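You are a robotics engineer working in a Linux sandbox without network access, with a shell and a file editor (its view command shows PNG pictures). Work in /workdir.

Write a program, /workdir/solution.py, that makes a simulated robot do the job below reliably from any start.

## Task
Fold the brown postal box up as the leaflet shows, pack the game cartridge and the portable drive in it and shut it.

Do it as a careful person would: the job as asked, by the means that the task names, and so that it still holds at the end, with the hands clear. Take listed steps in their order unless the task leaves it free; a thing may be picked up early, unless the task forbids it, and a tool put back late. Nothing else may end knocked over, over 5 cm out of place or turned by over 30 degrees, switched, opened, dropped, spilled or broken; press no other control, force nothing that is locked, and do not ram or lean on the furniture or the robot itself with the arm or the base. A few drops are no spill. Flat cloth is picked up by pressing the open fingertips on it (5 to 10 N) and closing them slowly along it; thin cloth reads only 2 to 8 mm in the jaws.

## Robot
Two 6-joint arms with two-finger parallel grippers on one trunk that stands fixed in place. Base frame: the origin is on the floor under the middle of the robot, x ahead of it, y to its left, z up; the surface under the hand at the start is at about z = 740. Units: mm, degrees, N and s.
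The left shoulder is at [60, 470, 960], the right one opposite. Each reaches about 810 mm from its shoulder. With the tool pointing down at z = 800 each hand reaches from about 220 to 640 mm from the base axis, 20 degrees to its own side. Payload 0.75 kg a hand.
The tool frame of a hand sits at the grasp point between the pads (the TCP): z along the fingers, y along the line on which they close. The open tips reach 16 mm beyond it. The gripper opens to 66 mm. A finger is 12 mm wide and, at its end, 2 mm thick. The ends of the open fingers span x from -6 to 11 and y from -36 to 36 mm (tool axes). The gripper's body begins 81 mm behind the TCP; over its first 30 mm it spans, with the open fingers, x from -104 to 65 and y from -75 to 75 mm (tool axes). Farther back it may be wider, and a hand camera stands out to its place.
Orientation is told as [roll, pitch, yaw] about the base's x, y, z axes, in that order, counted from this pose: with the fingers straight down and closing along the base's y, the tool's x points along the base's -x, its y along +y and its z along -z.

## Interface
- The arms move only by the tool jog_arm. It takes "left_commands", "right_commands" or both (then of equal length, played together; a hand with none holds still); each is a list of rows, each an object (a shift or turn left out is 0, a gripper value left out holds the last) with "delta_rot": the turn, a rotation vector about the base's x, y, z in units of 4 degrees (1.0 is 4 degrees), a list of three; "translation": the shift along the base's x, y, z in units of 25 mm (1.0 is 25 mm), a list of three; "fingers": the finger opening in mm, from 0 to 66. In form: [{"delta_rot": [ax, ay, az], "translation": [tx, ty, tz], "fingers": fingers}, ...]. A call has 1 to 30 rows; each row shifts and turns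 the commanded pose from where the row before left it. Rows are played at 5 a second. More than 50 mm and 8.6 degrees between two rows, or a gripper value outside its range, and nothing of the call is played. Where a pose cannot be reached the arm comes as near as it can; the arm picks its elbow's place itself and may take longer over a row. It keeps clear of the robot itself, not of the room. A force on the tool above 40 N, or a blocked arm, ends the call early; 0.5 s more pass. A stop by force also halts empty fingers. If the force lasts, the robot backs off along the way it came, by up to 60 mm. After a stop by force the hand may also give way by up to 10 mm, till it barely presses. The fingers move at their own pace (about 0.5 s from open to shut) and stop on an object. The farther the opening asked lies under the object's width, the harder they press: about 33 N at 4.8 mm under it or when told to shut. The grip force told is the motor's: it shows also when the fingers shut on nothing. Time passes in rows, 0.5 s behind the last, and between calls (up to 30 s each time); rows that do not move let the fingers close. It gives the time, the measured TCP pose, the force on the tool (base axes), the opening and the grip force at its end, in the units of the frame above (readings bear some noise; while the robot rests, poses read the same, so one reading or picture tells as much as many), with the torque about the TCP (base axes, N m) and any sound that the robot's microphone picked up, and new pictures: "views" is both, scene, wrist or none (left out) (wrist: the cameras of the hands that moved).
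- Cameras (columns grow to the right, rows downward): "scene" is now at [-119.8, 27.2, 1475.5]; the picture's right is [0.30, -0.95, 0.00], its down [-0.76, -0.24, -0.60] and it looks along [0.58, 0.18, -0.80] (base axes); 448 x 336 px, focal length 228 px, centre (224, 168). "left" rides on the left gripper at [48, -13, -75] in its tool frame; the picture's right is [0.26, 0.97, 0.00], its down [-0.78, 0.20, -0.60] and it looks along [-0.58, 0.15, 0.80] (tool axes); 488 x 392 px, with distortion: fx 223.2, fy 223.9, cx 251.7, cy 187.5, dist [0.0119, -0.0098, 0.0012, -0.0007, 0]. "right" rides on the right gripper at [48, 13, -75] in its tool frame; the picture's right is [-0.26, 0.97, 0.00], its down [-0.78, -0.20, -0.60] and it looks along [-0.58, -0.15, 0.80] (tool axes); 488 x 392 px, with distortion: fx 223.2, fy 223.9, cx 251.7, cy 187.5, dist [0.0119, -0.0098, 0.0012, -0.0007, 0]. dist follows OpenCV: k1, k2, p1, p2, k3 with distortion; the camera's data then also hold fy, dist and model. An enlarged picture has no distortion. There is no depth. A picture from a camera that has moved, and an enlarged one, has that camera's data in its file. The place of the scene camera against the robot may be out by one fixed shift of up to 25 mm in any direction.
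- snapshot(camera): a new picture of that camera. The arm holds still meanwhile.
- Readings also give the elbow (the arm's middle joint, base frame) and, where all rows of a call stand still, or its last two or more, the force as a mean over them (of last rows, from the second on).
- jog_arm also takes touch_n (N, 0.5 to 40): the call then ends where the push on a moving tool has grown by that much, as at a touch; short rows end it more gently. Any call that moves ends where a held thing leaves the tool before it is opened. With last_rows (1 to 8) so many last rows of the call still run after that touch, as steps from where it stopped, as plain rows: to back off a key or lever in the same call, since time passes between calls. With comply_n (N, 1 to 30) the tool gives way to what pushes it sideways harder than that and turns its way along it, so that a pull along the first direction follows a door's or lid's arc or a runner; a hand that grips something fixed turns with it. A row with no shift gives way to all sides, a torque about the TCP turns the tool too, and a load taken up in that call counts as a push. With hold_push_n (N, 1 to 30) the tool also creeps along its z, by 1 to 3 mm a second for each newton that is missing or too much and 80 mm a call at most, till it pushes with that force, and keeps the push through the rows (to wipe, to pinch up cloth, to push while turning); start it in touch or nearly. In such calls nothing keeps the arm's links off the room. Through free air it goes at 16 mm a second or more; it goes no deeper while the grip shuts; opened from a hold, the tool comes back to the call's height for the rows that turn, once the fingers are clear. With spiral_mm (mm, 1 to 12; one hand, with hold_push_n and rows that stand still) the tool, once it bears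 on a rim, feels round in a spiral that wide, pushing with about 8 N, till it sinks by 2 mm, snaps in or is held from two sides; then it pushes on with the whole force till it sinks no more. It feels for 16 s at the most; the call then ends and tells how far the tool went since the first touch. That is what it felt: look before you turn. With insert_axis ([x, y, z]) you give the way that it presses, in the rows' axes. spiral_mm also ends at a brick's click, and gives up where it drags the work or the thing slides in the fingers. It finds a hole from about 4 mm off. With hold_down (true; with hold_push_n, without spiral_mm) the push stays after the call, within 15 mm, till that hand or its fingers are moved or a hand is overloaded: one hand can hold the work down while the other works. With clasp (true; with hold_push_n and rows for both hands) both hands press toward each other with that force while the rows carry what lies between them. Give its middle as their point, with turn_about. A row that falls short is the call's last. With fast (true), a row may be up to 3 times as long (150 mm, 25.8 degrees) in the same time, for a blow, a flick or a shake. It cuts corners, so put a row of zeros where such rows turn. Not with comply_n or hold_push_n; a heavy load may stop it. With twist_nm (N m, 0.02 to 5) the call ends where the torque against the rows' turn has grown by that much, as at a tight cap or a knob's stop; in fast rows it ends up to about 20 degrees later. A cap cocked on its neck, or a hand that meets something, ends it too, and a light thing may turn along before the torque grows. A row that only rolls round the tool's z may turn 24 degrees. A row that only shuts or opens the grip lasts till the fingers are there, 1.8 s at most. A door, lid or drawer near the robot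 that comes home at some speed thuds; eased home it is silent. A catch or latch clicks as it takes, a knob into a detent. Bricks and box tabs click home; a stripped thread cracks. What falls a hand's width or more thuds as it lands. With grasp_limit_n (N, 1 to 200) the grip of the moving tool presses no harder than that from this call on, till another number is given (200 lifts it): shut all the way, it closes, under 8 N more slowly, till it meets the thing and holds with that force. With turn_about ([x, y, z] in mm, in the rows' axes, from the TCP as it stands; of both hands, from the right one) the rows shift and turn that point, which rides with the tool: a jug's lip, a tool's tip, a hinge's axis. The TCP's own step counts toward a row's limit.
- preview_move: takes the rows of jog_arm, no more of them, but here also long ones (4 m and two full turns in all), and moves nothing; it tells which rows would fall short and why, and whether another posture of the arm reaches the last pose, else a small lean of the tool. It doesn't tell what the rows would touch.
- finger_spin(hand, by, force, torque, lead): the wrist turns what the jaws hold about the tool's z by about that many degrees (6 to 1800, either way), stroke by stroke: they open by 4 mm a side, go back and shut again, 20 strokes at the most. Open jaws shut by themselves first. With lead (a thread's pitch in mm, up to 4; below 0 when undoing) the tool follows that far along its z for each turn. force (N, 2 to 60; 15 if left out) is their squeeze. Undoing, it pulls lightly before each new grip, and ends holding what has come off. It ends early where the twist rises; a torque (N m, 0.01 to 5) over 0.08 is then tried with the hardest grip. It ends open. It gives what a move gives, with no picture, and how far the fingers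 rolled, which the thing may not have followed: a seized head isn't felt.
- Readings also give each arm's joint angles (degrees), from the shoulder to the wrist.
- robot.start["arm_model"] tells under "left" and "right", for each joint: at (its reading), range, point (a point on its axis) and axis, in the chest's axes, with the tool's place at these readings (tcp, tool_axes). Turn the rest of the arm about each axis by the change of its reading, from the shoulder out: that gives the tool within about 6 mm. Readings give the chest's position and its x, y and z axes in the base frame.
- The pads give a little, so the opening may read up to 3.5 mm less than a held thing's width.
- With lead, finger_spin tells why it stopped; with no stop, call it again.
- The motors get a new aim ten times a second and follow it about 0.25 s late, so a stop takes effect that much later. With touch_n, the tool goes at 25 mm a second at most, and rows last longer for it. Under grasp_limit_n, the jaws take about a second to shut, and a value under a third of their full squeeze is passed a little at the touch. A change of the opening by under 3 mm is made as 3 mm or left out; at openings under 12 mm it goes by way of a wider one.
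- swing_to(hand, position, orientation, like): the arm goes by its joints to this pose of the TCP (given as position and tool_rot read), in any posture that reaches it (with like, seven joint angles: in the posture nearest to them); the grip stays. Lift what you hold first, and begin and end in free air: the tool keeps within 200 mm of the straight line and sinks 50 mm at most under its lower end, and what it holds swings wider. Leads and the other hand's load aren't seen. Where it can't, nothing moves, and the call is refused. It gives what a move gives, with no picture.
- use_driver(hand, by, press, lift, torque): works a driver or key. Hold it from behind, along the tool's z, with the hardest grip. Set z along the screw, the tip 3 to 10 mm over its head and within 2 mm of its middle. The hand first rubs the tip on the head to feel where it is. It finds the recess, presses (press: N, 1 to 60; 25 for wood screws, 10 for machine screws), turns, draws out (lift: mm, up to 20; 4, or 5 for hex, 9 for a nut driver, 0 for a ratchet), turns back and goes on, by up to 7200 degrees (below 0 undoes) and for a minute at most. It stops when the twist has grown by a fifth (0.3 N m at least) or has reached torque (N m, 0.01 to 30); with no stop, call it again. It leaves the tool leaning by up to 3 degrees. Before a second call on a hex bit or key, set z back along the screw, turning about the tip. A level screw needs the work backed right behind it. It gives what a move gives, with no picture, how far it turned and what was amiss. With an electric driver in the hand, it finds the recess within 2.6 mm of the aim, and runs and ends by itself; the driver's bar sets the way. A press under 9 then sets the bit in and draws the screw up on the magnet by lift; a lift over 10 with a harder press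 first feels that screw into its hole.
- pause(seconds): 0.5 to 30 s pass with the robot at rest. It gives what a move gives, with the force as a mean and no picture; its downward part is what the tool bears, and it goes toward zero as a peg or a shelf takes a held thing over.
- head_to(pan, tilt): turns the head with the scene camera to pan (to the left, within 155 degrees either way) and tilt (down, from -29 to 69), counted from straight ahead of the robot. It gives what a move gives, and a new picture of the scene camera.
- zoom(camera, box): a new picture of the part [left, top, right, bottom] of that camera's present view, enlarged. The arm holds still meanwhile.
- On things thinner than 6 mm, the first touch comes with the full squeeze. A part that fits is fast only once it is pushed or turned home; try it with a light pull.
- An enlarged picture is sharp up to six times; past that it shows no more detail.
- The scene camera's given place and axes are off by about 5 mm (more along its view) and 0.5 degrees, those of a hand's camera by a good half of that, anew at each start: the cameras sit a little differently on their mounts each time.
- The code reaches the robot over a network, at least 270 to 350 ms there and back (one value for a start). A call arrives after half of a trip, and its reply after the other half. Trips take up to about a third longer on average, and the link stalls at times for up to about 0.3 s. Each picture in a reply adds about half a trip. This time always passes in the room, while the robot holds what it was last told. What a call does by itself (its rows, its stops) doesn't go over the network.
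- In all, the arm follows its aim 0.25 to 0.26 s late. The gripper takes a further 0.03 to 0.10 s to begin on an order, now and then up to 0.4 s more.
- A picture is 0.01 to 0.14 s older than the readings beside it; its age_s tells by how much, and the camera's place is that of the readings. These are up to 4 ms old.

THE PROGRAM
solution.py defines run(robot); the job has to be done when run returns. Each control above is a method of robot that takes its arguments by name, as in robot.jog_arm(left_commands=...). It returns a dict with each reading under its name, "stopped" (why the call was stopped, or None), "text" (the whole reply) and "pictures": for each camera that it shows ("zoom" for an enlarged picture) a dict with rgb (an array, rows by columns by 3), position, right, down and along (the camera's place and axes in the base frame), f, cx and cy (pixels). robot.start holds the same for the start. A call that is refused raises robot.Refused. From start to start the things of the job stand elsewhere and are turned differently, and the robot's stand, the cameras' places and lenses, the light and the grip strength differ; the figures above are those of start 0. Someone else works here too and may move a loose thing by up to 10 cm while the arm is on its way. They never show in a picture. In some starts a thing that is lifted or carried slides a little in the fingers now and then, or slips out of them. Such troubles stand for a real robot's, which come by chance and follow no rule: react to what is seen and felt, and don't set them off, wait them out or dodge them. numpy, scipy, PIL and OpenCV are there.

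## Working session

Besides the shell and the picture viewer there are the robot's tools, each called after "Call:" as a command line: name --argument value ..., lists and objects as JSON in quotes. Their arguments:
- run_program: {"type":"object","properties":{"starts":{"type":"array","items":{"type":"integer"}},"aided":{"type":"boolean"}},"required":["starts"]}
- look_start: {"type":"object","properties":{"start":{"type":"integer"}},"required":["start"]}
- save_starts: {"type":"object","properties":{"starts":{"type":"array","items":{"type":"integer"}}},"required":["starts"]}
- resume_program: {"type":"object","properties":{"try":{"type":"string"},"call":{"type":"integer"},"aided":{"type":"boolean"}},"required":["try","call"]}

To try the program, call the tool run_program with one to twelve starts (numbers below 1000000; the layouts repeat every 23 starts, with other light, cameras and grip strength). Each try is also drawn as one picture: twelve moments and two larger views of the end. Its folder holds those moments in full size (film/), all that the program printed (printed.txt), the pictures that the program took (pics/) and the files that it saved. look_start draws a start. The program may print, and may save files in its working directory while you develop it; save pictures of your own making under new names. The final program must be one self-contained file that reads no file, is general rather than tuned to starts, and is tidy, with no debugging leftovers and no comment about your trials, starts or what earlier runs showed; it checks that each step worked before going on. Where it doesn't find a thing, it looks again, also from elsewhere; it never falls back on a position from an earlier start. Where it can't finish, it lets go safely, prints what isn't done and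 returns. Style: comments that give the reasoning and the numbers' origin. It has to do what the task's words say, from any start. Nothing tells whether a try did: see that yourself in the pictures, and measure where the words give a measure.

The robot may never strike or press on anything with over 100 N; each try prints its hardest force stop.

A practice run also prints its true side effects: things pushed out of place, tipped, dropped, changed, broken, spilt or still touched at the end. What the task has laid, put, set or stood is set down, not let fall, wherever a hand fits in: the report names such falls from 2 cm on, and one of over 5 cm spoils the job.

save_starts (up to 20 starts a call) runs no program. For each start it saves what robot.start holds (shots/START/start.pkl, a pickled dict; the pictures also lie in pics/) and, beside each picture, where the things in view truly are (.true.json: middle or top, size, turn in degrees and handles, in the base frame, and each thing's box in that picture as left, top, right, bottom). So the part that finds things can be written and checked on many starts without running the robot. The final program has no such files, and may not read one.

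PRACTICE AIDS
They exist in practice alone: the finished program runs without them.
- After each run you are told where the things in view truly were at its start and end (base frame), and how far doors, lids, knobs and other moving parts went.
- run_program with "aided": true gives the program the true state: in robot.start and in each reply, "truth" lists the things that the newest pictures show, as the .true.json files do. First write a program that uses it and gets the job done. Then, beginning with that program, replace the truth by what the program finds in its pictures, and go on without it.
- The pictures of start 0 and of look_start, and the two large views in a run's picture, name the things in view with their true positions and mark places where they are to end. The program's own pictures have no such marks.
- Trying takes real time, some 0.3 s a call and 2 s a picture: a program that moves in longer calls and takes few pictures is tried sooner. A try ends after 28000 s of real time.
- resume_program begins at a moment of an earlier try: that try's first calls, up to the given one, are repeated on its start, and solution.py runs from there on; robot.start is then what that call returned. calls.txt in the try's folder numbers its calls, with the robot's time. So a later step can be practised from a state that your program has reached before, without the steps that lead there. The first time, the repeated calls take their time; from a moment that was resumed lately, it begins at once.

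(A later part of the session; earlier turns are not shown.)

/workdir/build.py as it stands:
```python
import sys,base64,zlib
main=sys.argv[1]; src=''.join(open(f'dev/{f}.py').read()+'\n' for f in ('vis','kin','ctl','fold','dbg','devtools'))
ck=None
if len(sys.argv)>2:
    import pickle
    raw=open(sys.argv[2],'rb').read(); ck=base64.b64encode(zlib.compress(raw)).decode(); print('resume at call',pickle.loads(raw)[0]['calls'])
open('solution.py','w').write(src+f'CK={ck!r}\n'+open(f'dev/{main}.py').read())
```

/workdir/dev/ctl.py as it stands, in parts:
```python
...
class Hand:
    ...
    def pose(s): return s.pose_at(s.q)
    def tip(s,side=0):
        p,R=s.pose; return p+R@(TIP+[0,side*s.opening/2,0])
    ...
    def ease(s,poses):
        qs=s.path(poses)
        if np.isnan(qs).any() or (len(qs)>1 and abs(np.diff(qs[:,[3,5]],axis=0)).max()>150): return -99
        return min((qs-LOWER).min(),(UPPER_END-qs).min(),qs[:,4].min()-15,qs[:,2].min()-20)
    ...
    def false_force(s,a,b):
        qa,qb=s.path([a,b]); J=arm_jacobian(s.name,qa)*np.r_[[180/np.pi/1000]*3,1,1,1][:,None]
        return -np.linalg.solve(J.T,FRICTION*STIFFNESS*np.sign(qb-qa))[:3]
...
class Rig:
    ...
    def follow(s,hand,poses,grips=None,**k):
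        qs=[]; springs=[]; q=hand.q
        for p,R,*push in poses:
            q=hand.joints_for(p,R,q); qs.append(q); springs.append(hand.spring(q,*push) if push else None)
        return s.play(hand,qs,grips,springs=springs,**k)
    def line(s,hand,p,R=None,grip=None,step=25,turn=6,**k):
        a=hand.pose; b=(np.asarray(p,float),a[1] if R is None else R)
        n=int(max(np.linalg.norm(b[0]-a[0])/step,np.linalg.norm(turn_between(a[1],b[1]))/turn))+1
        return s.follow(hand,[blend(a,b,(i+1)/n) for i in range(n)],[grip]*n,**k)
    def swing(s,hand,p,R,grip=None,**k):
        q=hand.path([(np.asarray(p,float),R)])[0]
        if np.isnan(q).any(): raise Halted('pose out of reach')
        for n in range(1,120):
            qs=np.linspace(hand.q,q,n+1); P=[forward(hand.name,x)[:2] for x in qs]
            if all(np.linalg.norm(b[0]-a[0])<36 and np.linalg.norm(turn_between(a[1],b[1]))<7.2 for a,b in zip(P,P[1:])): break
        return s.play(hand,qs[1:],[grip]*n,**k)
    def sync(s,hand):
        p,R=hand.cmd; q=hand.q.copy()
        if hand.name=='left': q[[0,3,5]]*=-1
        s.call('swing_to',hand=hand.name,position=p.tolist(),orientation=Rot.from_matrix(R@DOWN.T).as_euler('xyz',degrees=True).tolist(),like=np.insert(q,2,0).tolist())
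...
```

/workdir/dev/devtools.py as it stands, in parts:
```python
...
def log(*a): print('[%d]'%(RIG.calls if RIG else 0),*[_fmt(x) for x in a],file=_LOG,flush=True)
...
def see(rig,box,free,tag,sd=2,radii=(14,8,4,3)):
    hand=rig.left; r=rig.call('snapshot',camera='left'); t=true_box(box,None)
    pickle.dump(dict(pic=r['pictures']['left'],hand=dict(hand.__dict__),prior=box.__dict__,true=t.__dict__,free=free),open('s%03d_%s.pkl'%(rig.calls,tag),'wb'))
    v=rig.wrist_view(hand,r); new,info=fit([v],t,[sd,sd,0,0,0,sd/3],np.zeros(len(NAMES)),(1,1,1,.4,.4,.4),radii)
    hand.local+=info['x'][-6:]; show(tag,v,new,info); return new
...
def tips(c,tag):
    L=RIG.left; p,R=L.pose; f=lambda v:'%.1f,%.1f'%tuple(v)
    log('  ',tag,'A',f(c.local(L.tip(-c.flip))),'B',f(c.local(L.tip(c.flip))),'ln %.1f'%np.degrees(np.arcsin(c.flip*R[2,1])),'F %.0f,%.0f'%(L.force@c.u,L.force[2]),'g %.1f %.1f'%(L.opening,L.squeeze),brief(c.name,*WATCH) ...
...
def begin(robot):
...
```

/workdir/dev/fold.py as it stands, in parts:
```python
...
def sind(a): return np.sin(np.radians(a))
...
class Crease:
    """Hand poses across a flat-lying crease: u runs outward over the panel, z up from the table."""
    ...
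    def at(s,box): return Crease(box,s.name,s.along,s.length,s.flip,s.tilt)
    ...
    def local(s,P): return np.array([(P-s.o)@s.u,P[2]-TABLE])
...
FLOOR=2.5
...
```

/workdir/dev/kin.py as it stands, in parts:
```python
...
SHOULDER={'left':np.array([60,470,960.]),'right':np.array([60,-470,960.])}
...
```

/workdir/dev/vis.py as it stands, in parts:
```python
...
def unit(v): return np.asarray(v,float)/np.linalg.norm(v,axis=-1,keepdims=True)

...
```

```bash
cd /workdir; grep -h RES runs/046*/log.txt | cut -d' ' -f3- | sort
```

```text
A flap cos 0.8 tilt 0 LOST 8 span 59.7 59.7/4 46.0/1 rest 0.2
A flap cos 0.9 tilt 0 LOST 8 span 61.5 61.5/3 47.9/1 rest 0.1
A side+ cos 1.0 tilt -12 LOST 8 span 61.6 62.1/5 48.6/1 rest 0.4
A side+ cos 1.0 tilt -12 LOST 8 span 63.2 63.1/5 49.0/1 rest 0.3
A side- cos -0.5 tilt 0 LOST 13 span 58.8 58.0/6 57.7/5 45.8/0 rest 0.0
A side- cos -0.9 tilt 12 HELD 24 span 61.1 62.1/5 61.8/3 60.8/3 60.2/2 59.2/3 rest 11.3
A wing- cos -1.0 tilt 12 LOST 13 span 59.2 59.1/4 58.8/2 44.7/0 rest 1.0
B side+ cos 0.9 tilt 0 LOST 18 span 56.6 56.5/6 56.2/5 55.9/4 42.1/0 rest 1.5
B side- cos -1.0 tilt 0 LOST 24 span 56.9 54.4/4 54.4/4 54.1/2 53.8/3 44.5/0 rest 5.8
B wing+ cos 0.6 tilt 0 LOST 8 span 57.7 58.1/4 45.6/0 rest 0.4
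B wing+ cos 0.7 tilt 0 LOST 8 span 55.5 56.6/4 41.3/0 rest 0.1
C flap cos 0.7 tilt 0 LOST 8 span 58.9 58.6/3 44.2/0 rest 0.5
C flap cos 0.9 tilt 0 LOST 8 span 58.0 57.7/3 46.7/0 rest 0.1
C side+ cos 1.0 tilt 12 LOST 8 span 61.3 51.6/2 47.7/1 rest 1.3
C side- cos -0.7 tilt 0 LOST 13 span 60.5 58.7/4 58.6/3 46.6/0 rest 0.1
C top cos 0.2 tilt 0 LOST 13 span 63.0 63.0/4 62.7/2 48.6/0 rest 0.7
C top cos 0.2 tilt 0 LOST 18 span 59.8 59.8/4 59.7/2 59.3/1 47.6/0 rest 0.7
C wing- cos -0.3 tilt 0 LOST 8 span 61.5 61.2/3 47.3/0 rest 0.6
C wing- cos -0.5 tilt 0 LOST 8 span 58.9 53.8/0 45.2/0 rest 0.9
E flap cos 0.4 tilt 0 LOST 13 span 55.5 48.0/4 47.7/3 42.6/0 rest 0.2
E flap cos 0.5 tilt 0 LOST 13 span 55.4 47.4/4 47.4/2 40.6/0 rest 0.2
E flap cos 0.6 tilt 0 LOST 13 span 55.9 49.6/4 49.5/2 39.8/0 rest 0.1
E side- cos -0.4 tilt 0 LOST 13 span 57.1 52.4/5 52.4/4 41.5/0 rest 0.1
E side- cos -0.7 tilt 0 LOST 18 span 62.4 57.7/4 57.3/5 54.6/0 47.2/0 rest 0.6
E wing+ cos 0.6 tilt 0 LOST 13 span 54.5 47.0/3 46.4/0 40.6/0 rest 0.2
E wing+ cos 0.7 tilt 0 LOST 18 span 55.0 47.2/4 46.9/4 46.6/3 41.4/0 rest 2.6
E wing+ cos 0.8 tilt 0 LOST 13 span 55.2 47.5/3 47.2/3 40.7/0 rest 0.2
E wing- cos -0.8 tilt 0 LOST 3 span 59.5 45.1/0 rest 0.1
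E wing- cos -0.9 tilt 0 LOST 13 span 56.4 50.6/5 50.2/4 42.6/0 rest 0.3
F flap cos 0.8 tilt 0 LOST 13 span 56.0 51.2/3 50.9/2 42.5/0 rest 0.2
F side+ cos 0.8 tilt 0 LOST 8 span 57.1 50.8/1 42.9/0 rest 0.2
F side+ cos 0.8 tilt 0 LOST 8 span 62.9 59.5/3 47.3/0 rest -0.0
F side+ cos 0.9 tilt 0 LOST 13 span 57.7 50.3/2 49.9/2 44.1/0 rest 0.1
F side+ cos 1.0 tilt -12 LOST 13 span 60.1 56.3/4 56.1/2 46.9/0 rest 0.1
F top cos 0.6 tilt 0 LOST 24 span 62.4 57.9/4 57.6/3 57.3/2 54.3/2 48.0/0 rest 0.6
F wing+ cos 0.9 tilt 0 LOST 13 span 54.7 50.2/4 49.9/2 38.7/0 rest 0.2
F wing+ cos 0.9 tilt 0 LOST 13 span 56.1 51.5/3 51.3/2 41.7/0 rest 0.2
F wing+ cos 1.0 tilt -12 LOST 3 span 55.5 40.5/1 rest 0.9
F wing- cos -0.3 tilt 0 LOST 3 span 60.2 46.4/0 rest 1.4
F wing- cos -0.5 tilt 0 LOST 8 span 62.2 57.2/3 49.0/0 rest 0.3
F wing- cos -0.7 tilt 0 LOST 8 span 62.2 57.4/3 49.0/0 rest 0.5
halted side- left hand out of reach, approached as far as the arm can: row 22 (row 22: the arm would meet the robot's body; short by 4.0 mm and 3.0 degrees)
halted side- stopped in row 2 (left hand): the force on the tool passed its limit at 43 N (the readings are from after the stop); the commanded pose is now the measured one
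halted top left hand out of reach, approached as far as the arm can: row 10 (row 10: the arm would meet the robot's body; short by 11.0 mm and 5.0 degrees)
halted top left hand out of reach, approached as far as the arm can: row 12 (row 12: the arm would meet the robot's body; short by 16.0 mm and 6.0 degrees)
halted top left hand out of reach, approached as far as the arm can: row 13 (row 13: the arm would meet the robot's body; short by 11.0 mm and 6.0 degrees)
halted top left hand out of reach, approached as far as the arm can: row 13 (row 13: the arm would meet the robot's body; short by 4.0 mm and 2.0 degrees)
halted top left hand out of reach, approached as far as the arm can: row 2 (row 2: the arm would meet the robot's body; short by 3.0 mm and 0.0 degrees)
time 189.26
time 205.56
time 210.98
time 220.02
time 225.63
time 226.79
time 227.85
time 243.49
```

```bash
cd /workdir; cat > dev/p3.py <<'E'
LIMIT=600
PAN=[('side+',0,48.1),('flap',0,39.2),('wing+',185,39.6),('side-',0,48.1),('wing-',185,39.6)]
def attempt(rig,box,name,along,length,var,mode):
    L=rig.left; reach=min(21,63-length); g0=66 if length>45 else 63
    def easy(c): return L.ease([c.pose(-reach,FLOOR,a,60) for a in (-4,10,24)])
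    c=max([Crease(box,name,along,length,f,t) for f in (1,-1) for t in (0,12,-12)],key=lambda c:min(easy(c),5)-abs(c.tilt)/4)
    if easy(c)<0: log('SKIP',name); return box
    cos=unit((c.o-SHOULDER['left'])*[1,1,0])@c.u
    level,share,N0,N,S0,drag={'B':(-3.5,.6,17,17,8,0),'E':(-4.5,1,12,17,5,13)}[var]
    u0=-reach; Z=lambda a,g:max(FLOOR,-(g+5.6)*sind(a)-0.8) if drag else FLOOR
    rig.line(L,L.pose[0]*[1,1,0]+[0,0,max(830,L.pose[0][2])])
    rig.swing(L,*c.pose(u0,30,level,g0),grip=g0,grasp_limit_n=200); rig.sync(L); box=see(rig,box,{name:5},'above'); c=c.at(box); z0=Z(level,g0)
    for z in (15,7): rig.line(L,*c.pose(u0,z0+z,level,g0),step=4)
    if drag:
        rig.follow(L,[c.pose(u0-d,z0+z,level,g0,f,0,share) for z,f,d in ((2.5,0,0),(0,0,0),(0,3,0),(0,4,3),(0,4,6),(0,4,9),(0,4,drag),(0,4,drag))],learn=False); tips(c,'drag')
        b=c.local(L.tip(c.flip))[0]; c.o=c.o+c.u*min(0,b-length); u0=c.local(L.tip(-c.flip))[0]
        rig.follow(L,[c.pose(u0+d,z0,level,g0-d,N0,2,share) for d in (0,0,2,4,4)],[g0,g0,g0-8,g0-8,g0-8],learn=False,grasp_limit_n=S0)
    else:
        rig.follow(L,[c.pose(u0,z,level,g0,f,0,share) for z,f in ((5,0),(FLOOR,0),(FLOOR,3),(FLOOR,N0/2),(FLOOR,N0))],learn=False)
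        u0=c.local(L.tip(-c.flip))[0]; span=length-u0
        rig.follow(L,[c.pose(u0,FLOOR,level,span,N0,0,share)]*3,[span-8]*3,learn=False,grasp_limit_n=S0)
    tips(c,'close'); u0=c.local(L.tip(-c.flip))[0]; span=min(L.opening,length-u0+1); a=level; out=[]; lost=False
    for i,(top,n) in enumerate(((1,4),(4,2),(7,2),(10,2),(13,2),(16,2),(20,2),(24,2))):
        leans=np.linspace(a,top,n+1)[1:]; a=top
        ff=L.false_force(c.pose(u0,FLOOR,a-1,span),c.pose(u0,FLOOR,a,span))[2]
        S,g=[(8,span-14-4*(i%2)),(7.5+i%2,span-14),(6+i,span-14),(9,0)][mode]; before=L.opening
        rig.follow(L,[c.pose(u0,Z(x,span),x,L.opening,np.clip(N-ff/2,13,19),1,np.interp(x,[-3.5,-1],[share,0])) for x in leans],[g]*n,learn=False,grasp_limit_n=S); tips(c,'lift')
        u0=c.local(L.tip(-c.flip))[0] if i==0 else u0
        out.append('%.1f/%.1f'%(L.opening,L.squeeze)); lost=L.opening<length+1
        if lost: break
    rig.follow(L,[c.pose(u0,z,x,L.opening) for z,x in ((6,a),(15,a*.7),(27,a*.3),(45,0))],[None,66,66,66],learn=False,grasp_limit_n=200)
    box=see(rig,box,{name:5},'after')
    log('RES',mode,var,name,'cos %.1f tilt %d'%(cos,c.tilt),'LOST' if lost else 'HELD',a,'span %.1f'%span,' '.join(out),'rest %.1f'%(box[name]+(box['inner'] if name=='top' else 0)))
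    return box
def run(robot):
    rig,ex=begin(robot); box=ex['box']; k={408:0,366:3,362:6,363:1}.get(int(round(box.p[0])),0); t0=time.time()
    for i,(name,along,length) in enumerate(PAN):
        try: box=attempt(rig,box,name,along,length,'BE'[(k+i)%2],(k+i)//2%4)
        except Halted as e:
            log('RES halted',name,e); L=rig.left; rig.line(L,L.pose[0]+[0,0,60],grip=66)
E
python3 build.py p3
```

```text
(no output)
```

Call:
run_program --starts '[0,8,9,11]' --aided true

```text
start 0: the program ran to its end; ended at 133 s after 87 calls; force stops 0; side effects: none; picture: runs/047_start0/film.png
truly, at the start (base frame, mm): brown postal box middle [408.0, 292.0, 741.0], turned -29.0 degrees; game cartridge middle [351.0, 13.0, 748.0], turned 175.0 degrees; brown postal box inside top [409.0, 293.0, 743.0], turned -29.0 degrees; portable drive middle [458.0, 53.0, 748.0], turned 136.0 degrees; new stick module middle [439.0, -820.0, 775.0], turned -89.0 degrees; gamepad faceplate middle [445.0, -840.0, 776.0], turned -90.0 degrees; brown postal box back wall middle [451.0, 369.0, 741.0], turned to -0.0 degrees (shut 90.0, open 0.0); brown postal box left side middle [311.0, 345.0, 741.0], turned to -0.0 degrees (shut 90.0, open 0.0); modular gamepad shell middle [428.0, -840.0, 761.0], turned -90.0 degrees; brown postal box left back ear middle [353.0, 422.0, 741.0], turned to 0.0 degrees (shut 90.0, open 0.0); right stick module middle [439.0, -860.0, 775.0], turned -91.0 degrees; brown postal box front wall middle [366.0, 214.0, 741.0], turned to -0.0 degrees (shut 90.0, open 0.0); brown postal box lid middle [490.0, 442.0, 741.0], turned to -0.0 degrees (shut 90.0, open 0.0); brown postal box right side middle [505.0, 239.0, 741.0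], turned to -0.0 degrees (shut 90.0, open 0.0); brown postal box right back ear middle [547.0, 316.0, 741.0], turned to 0.0 degrees (shut 90.0, open 0.0); brown postal box left lid wing middle [404.0, 492.0, 741.0], turned to 0.0 degrees (shut 90.0, open 0.0)
truly, at the end (base frame, mm): brown postal box middle [392.0, 278.0, 742.0], turned -27.0 degrees; game cartridge middle [351.0, 13.0, 748.0], turned 175.0 degrees; brown postal box inside top [393.0, 280.0, 743.0], turned -27.0 degrees; portable drive middle [458.0, 53.0, 748.0], turned 136.0 degrees; brown postal box left lid wing middle [381.0, 478.0, 742.0], turned to 0.3 degrees (shut 90.0, open 0.0); brown postal box left back ear middle [333.0, 406.0, 742.0], turned to 0.2 degrees (shut 90.0, open 0.0); brown postal box lid middle [469.0, 431.0, 742.0], turned to 0.1 degrees (shut 90.0, open 0.0); brown postal box lid flap middle [504.0, 501.0, 743.0], turned to 4.9 degrees (shut 90.0, open 0.0); brown postal box back wall middle [432.0, 357.0, 742.0], turned to -0.1 degrees (shut 90.0, open 0.0); brown postal box left side middle [293.0, 327.0, 742.0], turned to 0.3 degrees (shut 90.0, open 0.0); brown postal box right lid wing middle [559.0, 389.0, 745.0], turned to 12.6 degrees (shut 90.0, open 0.0); brown postal box right back ear middle [530.0, 307.0, 742.0], turned to 0.1 degrees (shut 90.0, open 0.0); brown postal box left front ear middle [253.0, 247.0, 742.0], turned to 0.0 degrees (shut 90.0, open 0.0); brown postal box right side middle [491.0, 229.0, 742.0], turned to 0.5 degrees (shut 90.0, open 0.0); brown postal box front wall middle [353.0, 199.0, 741.0], turned to 0.0 degrees (shut 90.0, open 0.0); network lead middle [312.0, -263.0, 743.0]
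truly, parts that move: brown postal box back wall turns from 90 (shut) to 0 (open) degrees: -0 at the start, -0.1 to 0.1 on the way, -0.1 at the end; brown postal box left side turns from 90 (shut) to 0 (open) degrees: -0 at the start, -0 to 8.2 on the way, 0.3 at the end; brown postal box left back ear turns from 90 (shut) to 0 (open) degrees: 0 at the start, 0 to 0.2 on the way, 0.2 at the end; brown postal box front wall turns from 90 (shut) to 0 (open) degrees: -0 at the start, -0 to -0 on the way, 0 at the end; brown postal box lid turns from 90 (shut) to 0 (open) degrees: -0 at the start, -0.1 to 0.1 on the way, 0.1 at the end; brown postal box right side turns from 90 (shut) to 0 (open) degrees: -0 at the start, -0 to 6.3 on the way, 0.5 at the end; brown postal box right back ear turns from 90 (shut) to 0 (open) degrees: 0 at the start, 0 to 0.1 on the way, 0.1 at the end; brown postal box left lid wing turns from 90 (shut) to 0 (open) degrees: 0 at the start, 0 to 11.4 on the way, 0.3 at the end

start 8: the program ran to its end; ended at 156 s after 96 calls; force stops 0; side effects: none; picture: runs/047_start8/film.png
truly, at the start (base frame, mm): brown postal box middle [362.0, 318.0, 741.0], turned -62.0 degrees; game cartridge middle [253.0, 44.0, 748.0], turned -129.0 degrees; brown postal box inside top [363.0, 319.0, 743.0], turned -62.0 degrees; portable drive middle [388.0, 60.0, 748.0], turned -163.0 degrees; brown postal box right front ear middle [335.0, 178.0, 741.0], turned to -0.0 degrees (shut 90.0, open 0.0); video lead middle [310.0, -130.0, 743.0]; brown postal box left back ear middle [386.0, 457.0, 741.0], turned to 0.0 degrees (shut 90.0, open 0.0); brown postal box left side middle [309.0, 416.0, 741.0], turned to 0.0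 degrees (shut 90.0, open 0.0); video plug middle [430.0, -102.0, 745.0], turned -90.0 degrees; brown postal box inner wall middle [236.0, 251.0, 741.0], turned to -0.0 degrees (shut 90.0, open 0.0); brown postal box wall top middle [260.0, 263.0, 741.0], turned to -0.0 degrees (shut 90.0, open 0.0); brown postal box right side middle [414.0, 221.0, 741.0], turned to 0.0 degrees (shut 90.0, open 0.0); brown postal box front wall middle [284.0, 276.0, 741.0], turned to -0.0 degrees (shut 90.0, open 0.0); brown postal box left lid wing middle [468.0, 488.0, 741.0], turned to 0.0 degrees (shut 90.0, open 0.0); brown postal box left front ear middle [230.0, 373.0, 741.0], turned to -0.0 degrees (shut 90.0, open 0.0); brown postal box back wall middle [439.0, 360.0, 741.0], turned to -0.0 degrees (shut 90.0, open 0.0)
truly, at the end (base frame, mm): brown postal box middle [350.0, 310.0, 742.0], turned -59.0 degrees; game cartridge middle [253.0, 44.0, 748.0], turned -129.0 degrees; brown postal box inside top [352.0, 311.0, 743.0], turned -59.0 degrees; portable drive middle [388.0, 60.0, 748.0], turned -163.0 degrees; brown postal box left lid wing middle [449.0, 485.0, 743.0], turned to 6.1 degrees (shut 90.0, open 0.0); brown postal box left back ear middle [369.0, 450.0, 745.0], turned to 0.1 degrees (shut 90.0, open 0.0); brown postal box lid middle [497.0, 398.0, 742.0], turned to 0.1 degrees (shut 90.0, open 0.0); brown postal box lid flap middle [565.0, 438.0, 745.0], turned to 10.3 degrees (shut 90.0, open 0.0); brown postal box back wall middle [426.0, 355.0, 742.0], turned to -0.1 degrees (shut 90.0, open 0.0); brown postal box left side middle [294.0, 405.0, 745.0], turned to 7.8 degrees (shut 90.0, open 0.0); brown postal box right lid wing middle [551.0, 313.0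, 742.0], turned to 1.0 degrees (shut 90.0, open 0.0); brown postal box right back ear middle [482.0, 260.0, 745.0], turned to -0.0 degrees (shut 90.0, open 0.0); brown postal box left front ear middle [217.0, 359.0, 745.0], turned to 0.1 degrees (shut 90.0, open 0.0); brown postal box right side middle [407.0, 215.0, 745.0], turned to 8.9 degrees (shut 90.0, open 0.0); brown postal box front wall middle [274.0, 265.0, 742.0], turned to 0.1 degrees (shut 90.0, open 0.0); brown postal box wall top middle [251.0, 251.0, 742.0], turned to 0.0 degrees (shut 90.0, open 0.0)
truly, parts that move: brown postal box right front ear turns from 90 (shut) to 0 (open) degrees: -0 at the start, -0 to -0 on the way, -0 at the end; brown postal box left back ear turns from 90 (shut) to 0 (open) degrees: 0 at the start, 0 to 0.2 on the way, 0.1 at the end; brown postal box left side turns from 90 (shut) to 0 (open) degrees: 0 at the start, 0 to 28.2 on the way, 7.8 at the end; brown postal box inner wall turns from 90 (shut) to 0 (open) degrees: -0 at the start, -0 to -0 on the way, -0 at the end; brown postal box wall top turns from 90 (shut) to 0 (open) degrees: -0 at the start, -0 to -0 on the way, 0 at the end; brown postal box right side turns from 90 (shut) to 0 (open) degrees: 0 at the start, 0 to 30.9 on the way, 8.9 at the end; brown postal box front wall turns from 90 (shut) to 0 (open) degrees: -0 at the start, -0 to 0.1 on the way, 0.1 at the end; brown postal box left lid wing turns from 90 (shut) to 0 (open) degrees: 0 at the start, 0 to 23.2 on the way, 6.1 at the end

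start 9: the program ran to its end; ended at 112 s after 67 calls; force stops 1, the hardest at 40 N; side effects: none; picture: runs/047_start9/film.png
truly, at the start (base frame, mm): brown postal box middle [366.0, 327.0, 741.0], turned -30.0 degrees; game cartridge middle [306.0, 44.0, 748.0], turned -159.0 degrees; brown postal box inside top [367.0, 328.0, 743.0], turned -30.0 degrees; portable drive middle [467.0, 59.0, 748.0], turned -46.0 degrees; brown postal box back wall middle [411.0, 403.0, 741.0], turned to -0.0 degrees (shut 90.0, open 0.0); brown postal box lid middle [453.0, 475.0, 741.0], turned to -0.0 degrees (shut 90.0, open 0.0); brown postal box left back ear middle [315.0, 458.0, 741.0], turned to 0.0 degrees (shut 90.0, open 0.0); brown postal box left lid wing middle [368.0, 527.0, 741.0], turned to 0.0 degrees (shut 90.0, open 0.0); brown postal box left side middle [271.0, 383.0, 741.0], turned to -0.0 degrees (shut 90.0, open 0.0); brown postal box right back ear middle [506.0, 347.0, 741.0], turned to 0.0 degrees (shut 90.0, open 0.0); brown postal box right lid wing middle [540.0, 427.0, 741.0], turned to 0.0 degrees (shut 90.0, open 0.0); brown postal box lid flap middle [492.0, 542.0, 741.0], turned to 0.0 degrees (shut 90.0, open 0.0); brown postal box right side middle [462.0, 271.0, 741.0], turned to -0.0 degrees (shut 90.0, open 0.0); brown postal box front wall middle [322.0, 250.0, 741.0], turned to -0.0 degrees (shut 90.0, open 0.0); brown postal box left front ear middle [226.0, 305.0, 741.0], turned to -0.0 degrees (shut 90.0, open 0.0); brown postal box wall top middle [308.0, 227.0, 741.0], turned to -0.0 degrees (shut 90.0, open 0.0)
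truly, at the end (base frame, mm): brown postal box middle [328.0, 341.0, 742.0], turned -31.0 degrees; game cartridge middle [306.0, 44.0, 748.0], turned -159.0 degrees; brown postal box inside top [329.0, 343.0, 743.0], turned -31.0 degrees; portable drive middle [467.0, 59.0, 748.0], turned -46.0 degrees; brown postal box left lid wing middle [330.0, 542.0, 742.0], turned to 0.1 degrees (shut 90.0, open 0.0); brown postal box lid middle [415.0, 489.0, 742.0], turned to -0.0 degrees (shut 90.0, open 0.0); brown postal box left back ear middle [277.0, 473.0, 742.0], turned to 0.0 degrees (shut 90.0, open 0.0); brown postal box lid flap middle [455.0, 556.0, 742.0], turned to 0.6 degrees (shut 90.0, open 0.0); brown postal box back wall middle [373.0, 417.0, 742.0], turned to -0.0 degrees (shut 90.0, open 0.0); brown postal box left side middle [232.0, 398.0, 742.0], turned to 0.0 degrees (shut 90.0, open 0.0); brown postal box right lid wing middle [502.0, 440.0, 744.0], turned to 9.4 degrees (shut 90.0, open 0.0); brown postal box right back ear middle [467.0, 361.0, 743.0], turned to 0.0 degrees (shut 90.0, open 0.0); brown postal box right side middle [423.0, 285.0, 743.0], turned to 3.5 degrees (shut 90.0, open 0.0); brown postal box left front ear middle [187.0, 320.0, 742.0], turned to 0.1 degrees (shut 90.0, open 0.0); brown postal box front wall middle [283.0, 265.0, 742.0], turned to 0.0 degrees (shut 90.0, open 0.0); brown postal box wall top middle [269.0, 242.0, 742.0], turned to -0.0 degrees (shut 90.0, open 0.0)
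truly, parts that move: brown postal box back wall turns from 90 (shut) to 0 (open) degrees: -0 at the start, -0.1 to 0.1 on the way, -0 at the end; brown postal box lid turns from 90 (shut) to 0 (open) degrees: -0 at the start, -0 to 0.1 on the way, -0 at the end; brown postal box left back ear turns from 90 (shut) to 0 (open) degrees: 0 at the start, 0 to 0 on the way, 0 at the end; brown postal box left lid wing turns from 90 (shut) to 0 (open) degrees: 0 at the start, 0 to 0.1 on the way, 0.1 at the end; brown postal box left side turns from 90 (shut) to 0 (open) degrees: -0 at the start, -0 to -0 on the way, 0 at the end; brown postal box right back ear turns from 90 (shut) to 0 (open) degrees: 0 at the start, 0 to 0.1 on the way, 0 at the end; brown postal box right lid wing turns from 90 (shut) to 0 (open) degrees: 0 at the start, 0 to 29.9 on the way, 9.4 at the end; brown postal box lid flap turns from 90 (shut) to 0 (open) degrees: 0 at the start, 0 to 15.8 on the way, 0.6 at the end

start 11: the program ran to its end; ended at 136 s after 88 calls; force stops 0; side effects: none; picture: runs/047_start11/film.png
truly, at the start (base frame, mm): brown postal box middle [363.0, 320.0, 741.0], turned -76.0 degrees; game cartridge middle [282.0, 25.0, 748.0], turned -53.0 degrees; brown postal box inside top [364.0, 320.0, 743.0], turned -76.0 degrees; portable drive middle [486.0, 33.0, 748.0], turned 46.0 degrees; video plug middle [430.0, -102.0, 745.0], turned -90.0 degrees; video lead middle [310.0, -130.0, 743.0]; brown postal box left back ear middle [422.0, 448.0, 741.0], turned to 0.0 degrees (shut 90.0, open 0.0); brown postal box left side middle [337.0, 427.0, 741.0], turned to 0.0 degrees (shut 90.0, open 0.0); video plug middle [430.0, -158.0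, 745.0], turned -90.0 degrees; brown postal box left lid wing middle [509.0, 458.0, 741.0], turned to 0.0 degrees (shut 90.0, open 0.0); brown postal box left front ear middle [249.0, 406.0, 741.0], turned to -0.0 degrees (shut 90.0, open 0.0); brown postal box back wall middle [449.0, 341.0, 741.0], turned to -0.0 degrees (shut 90.0, open 0.0); network plug middle [434.0, -235.0, 746.0], turned -90.0 degrees; brown postal box lid middle [529.0, 360.0, 741.0], turned to -0.0 degrees (shut 90.0, open 0.0); brown postal box right front ear middle [301.0, 191.0, 741.0], turned to -0.0 degrees (shut 90.0, open 0.0); brown postal box front wall middle [277.0, 299.0, 741.0], turned to -0.0 degrees (shut 90.0, open 0.0)
truly, at the end (base frame, mm): brown postal box middle [353.0, 333.0, 742.0], turned -77.0 degrees; game cartridge middle [282.0, 25.0, 748.0], turned -53.0 degrees; brown postal box inside top [354.0, 333.0, 743.0], turned -77.0 degrees; portable drive middle [486.0, 33.0, 748.0], turned 46.0 degrees; brown postal box left lid wing middle [500.0, 468.0, 742.0], turned to 0.3 degrees (shut 90.0, open 0.0); brown postal box left back ear middle [414.0, 460.0, 742.0], turned to 0.0 degrees (shut 90.0, open 0.0); brown postal box lid middle [520.0, 370.0, 742.0], turned to 0.0 degrees (shut 90.0, open 0.0); brown postal box lid flap middle [596.0, 387.0, 745.0], turned to 11.4 degrees (shut 90.0, open 0.0); brown postal box back wall middle [439.0, 352.0, 742.0], turned to -0.1 degrees (shut 90.0, open 0.0); brown postal box left side middle [328.0, 441.0, 742.0], turned to 0.1 degrees (shut 90.0, open 0.0); brown postal box right lid wing middle [544.0, 274.0, 742.0], turned to 0.4 degrees (shut 90.0, open 0.0); brown postal box right back ear middle [462.0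, 244.0, 743.0], turned to 0.0 degrees (shut 90.0, open 0.0); brown postal box left front ear middle [241.0, 421.0, 742.0], turned to 0.0 degrees (shut 90.0, open 0.0); brown postal box right side middle [377.0, 225.0, 743.0], turned to 3.5 degrees (shut 90.0, open 0.0); brown postal box front wall middle [266.0, 313.0, 742.0], turned to 0.0 degrees (shut 90.0, open 0.0); brown postal box wall top middle [240.0, 307.0, 742.0], turned to 0.0 degrees (shut 90.0, open 0.0)
truly, parts that move: brown postal box left back ear turns from 90 (shut) to 0 (open) degrees: 0 at the start, 0 to 0 on the way, 0 at the end; brown postal box left side turns from 90 (shut) to 0 (open) degrees: 0 at the start, 0 to 0.1 on the way, 0.1 at the end; brown postal box left lid wing turns from 90 (shut) to 0 (open) degrees: 0 at the start, 0 to 10.1 on the way, 0.3 at the end; brown postal box left front ear turns from 90 (shut) to 0 (open) degrees: -0 at the start, -0 to -0 on the way, 0 at the end; brown postal box back wall turns from 90 (shut) to 0 (open) degrees: -0 at the start, -0.1 to 0.1 on the way, -0.1 at the end; brown postal box lid turns from 90 (shut) to 0 (open) degrees: -0 at the start, -0 to 0.1 on the way, 0 at the end; brown postal box right front ear turns from 90 (shut) to 0 (open) degrees: -0 at the start, -0 to -0 on the way, 0 at the end; brown postal box front wall turns from 90 (shut) to 0 (open) degrees: -0 at the start, -0 to 0.1 on the way, 0 at the end
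```

```bash
cd /workdir; grep -h RES runs/047*/log.txt | cut -d' ' -f3- | sort | cut -c1-200
```

```text
0 B side+ cos 1.0 tilt -12 LOST 7 span 58.6 58.9/6.7 58.6/6.1 45.4/1.3 rest 0.7
0 B wing+ cos 0.7 tilt 0 LOST 16 span 57.9 58.4/4.9 58.0/7.6 57.7/6.1 55.3/0.1 43.7/0.0 39.4/0.1 rest 1.0
0 E flap cos 0.5 tilt 0 LOST 24 span 55.7 48.3/8.3 48.3/7.9 48.0/6.9 47.7/7.0 47.4/6.0 47.4/4.8 40.6/0.0 36.2/0.1 rest 4.6
0 E side+ cos 0.8 tilt 0 LOST 20 span 59.8 51.0/8.2 51.0/8.1 50.7/7.8 50.7/7.7 50.7/7.3 50.3/6.8 45.6/0.0 rest 3.3
0 E side- cos -0.7 tilt 12 HELD 24 span 59.9 53.2/7.3 53.0/6.9 53.0/6.3 52.8/6.6 52.6/5.6 52.4/4.6 52.0/7.5 51.7/7.0 rest 7.7
1 B flap cos 0.9 tilt 0 HELD 24 span 57.1 57.5/7.1 57.1/7.7 56.8/7.6 56.4/6.8 56.1/6.0 55.8/7.1 54.7/6.4 51.3/5.9 rest 11.4
1 B wing+ cos 0.9 tilt 0 HELD 24 span 55.6 56.3/6.3 56.0/5.2 55.7/4.8 55.4/8.6 55.0/7.0 54.4/5.7 53.4/8.0 52.5/5.5 rest 12.6
1 B wing- cos -0.5 tilt 0 LOST 20 span 53.5 53.5/7.2 53.0/7.6 53.0/7.0 52.6/7.3 52.3/6.4 51.8/7.5 39.7/0.1 rest 6.1
1 E side+ cos 1.0 tilt -12 LOST 16 span 58.5 53.0/5.4 52.9/7.1 52.7/7.0 52.5/7.3 52.4/6.0 44.2/0.1 rest 3.5
1 E side- cos -1.0 tilt -12 LOST 10 span 57.3 50.6/7.1 50.2/7.2 50.2/6.2 44.5/0.1 rest 0.1
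1 E wing+ cos 0.5 tilt 0 LOST 13 span 55.8 49.3/5.7 49.3/7.9 49.0/7.8 40.8/0.1 40.1/0.1 rest 0.2
2 B flap cos 0.7 tilt 0 LOST 13 span 53.1 53.6/4.2 53.2/7.8 52.9/6.8 52.5/8.2 38.9/0.0 rest 0.5
2 B side- cos -0.4 tilt 0 LOST 1 span 53.5 45.6/1.3 rest -0.0
2 B wing- cos -0.9 tilt 0 LOST 13 span 52.2 51.5/6.8 51.2/6.1 51.2/6.0 41.3/0.0 37.4/0.1 rest 0.3
2 E wing+ cos 0.9 tilt 0 HELD 24 span 55.9 49.1/6.0 49.0/6.3 49.0/5.4 48.6/7.6 48.3/7.2 44.7/6.8 44.4/5.5 44.0/4.7 rest 9.4
2 E wing- cos -0.3 tilt 0 LOST 24 span 55.9 47.9/5.5 47.9/6.0 47.6/7.6 42.5/0.1 41.8/0.1 41.5/0.0 41.1/0.1 40.5/0.0 rest 0.3
3 B side+ cos 0.9 tilt 0 HELD 24 span 57.3 57.2/7.6 57.0/8.0 56.8/7.2 56.5/7.3 56.2/8.2 56.0/7.5 55.4/7.7 52.9/6.5 rest 8.3
3 E flap cos 0.9 tilt 0 HELD 24 span 55.8 50.5/7.5 50.4/7.1 50.2/7.3 49.8/7.8 49.6/7.7 49.2/7.8 48.8/7.8 48.1/7.9 rest 10.2
halted side- left hand out of reach, approached as far as the arm can: row 4 (row 4: the arm would meet the robot's body; short by 3.0 mm and 0.0 degrees)
halted wing- stopped in row 6 (left hand): the force on the tool passed its limit at 40 N (the readings are from after the stop); the commanded pose is now the measured one
```

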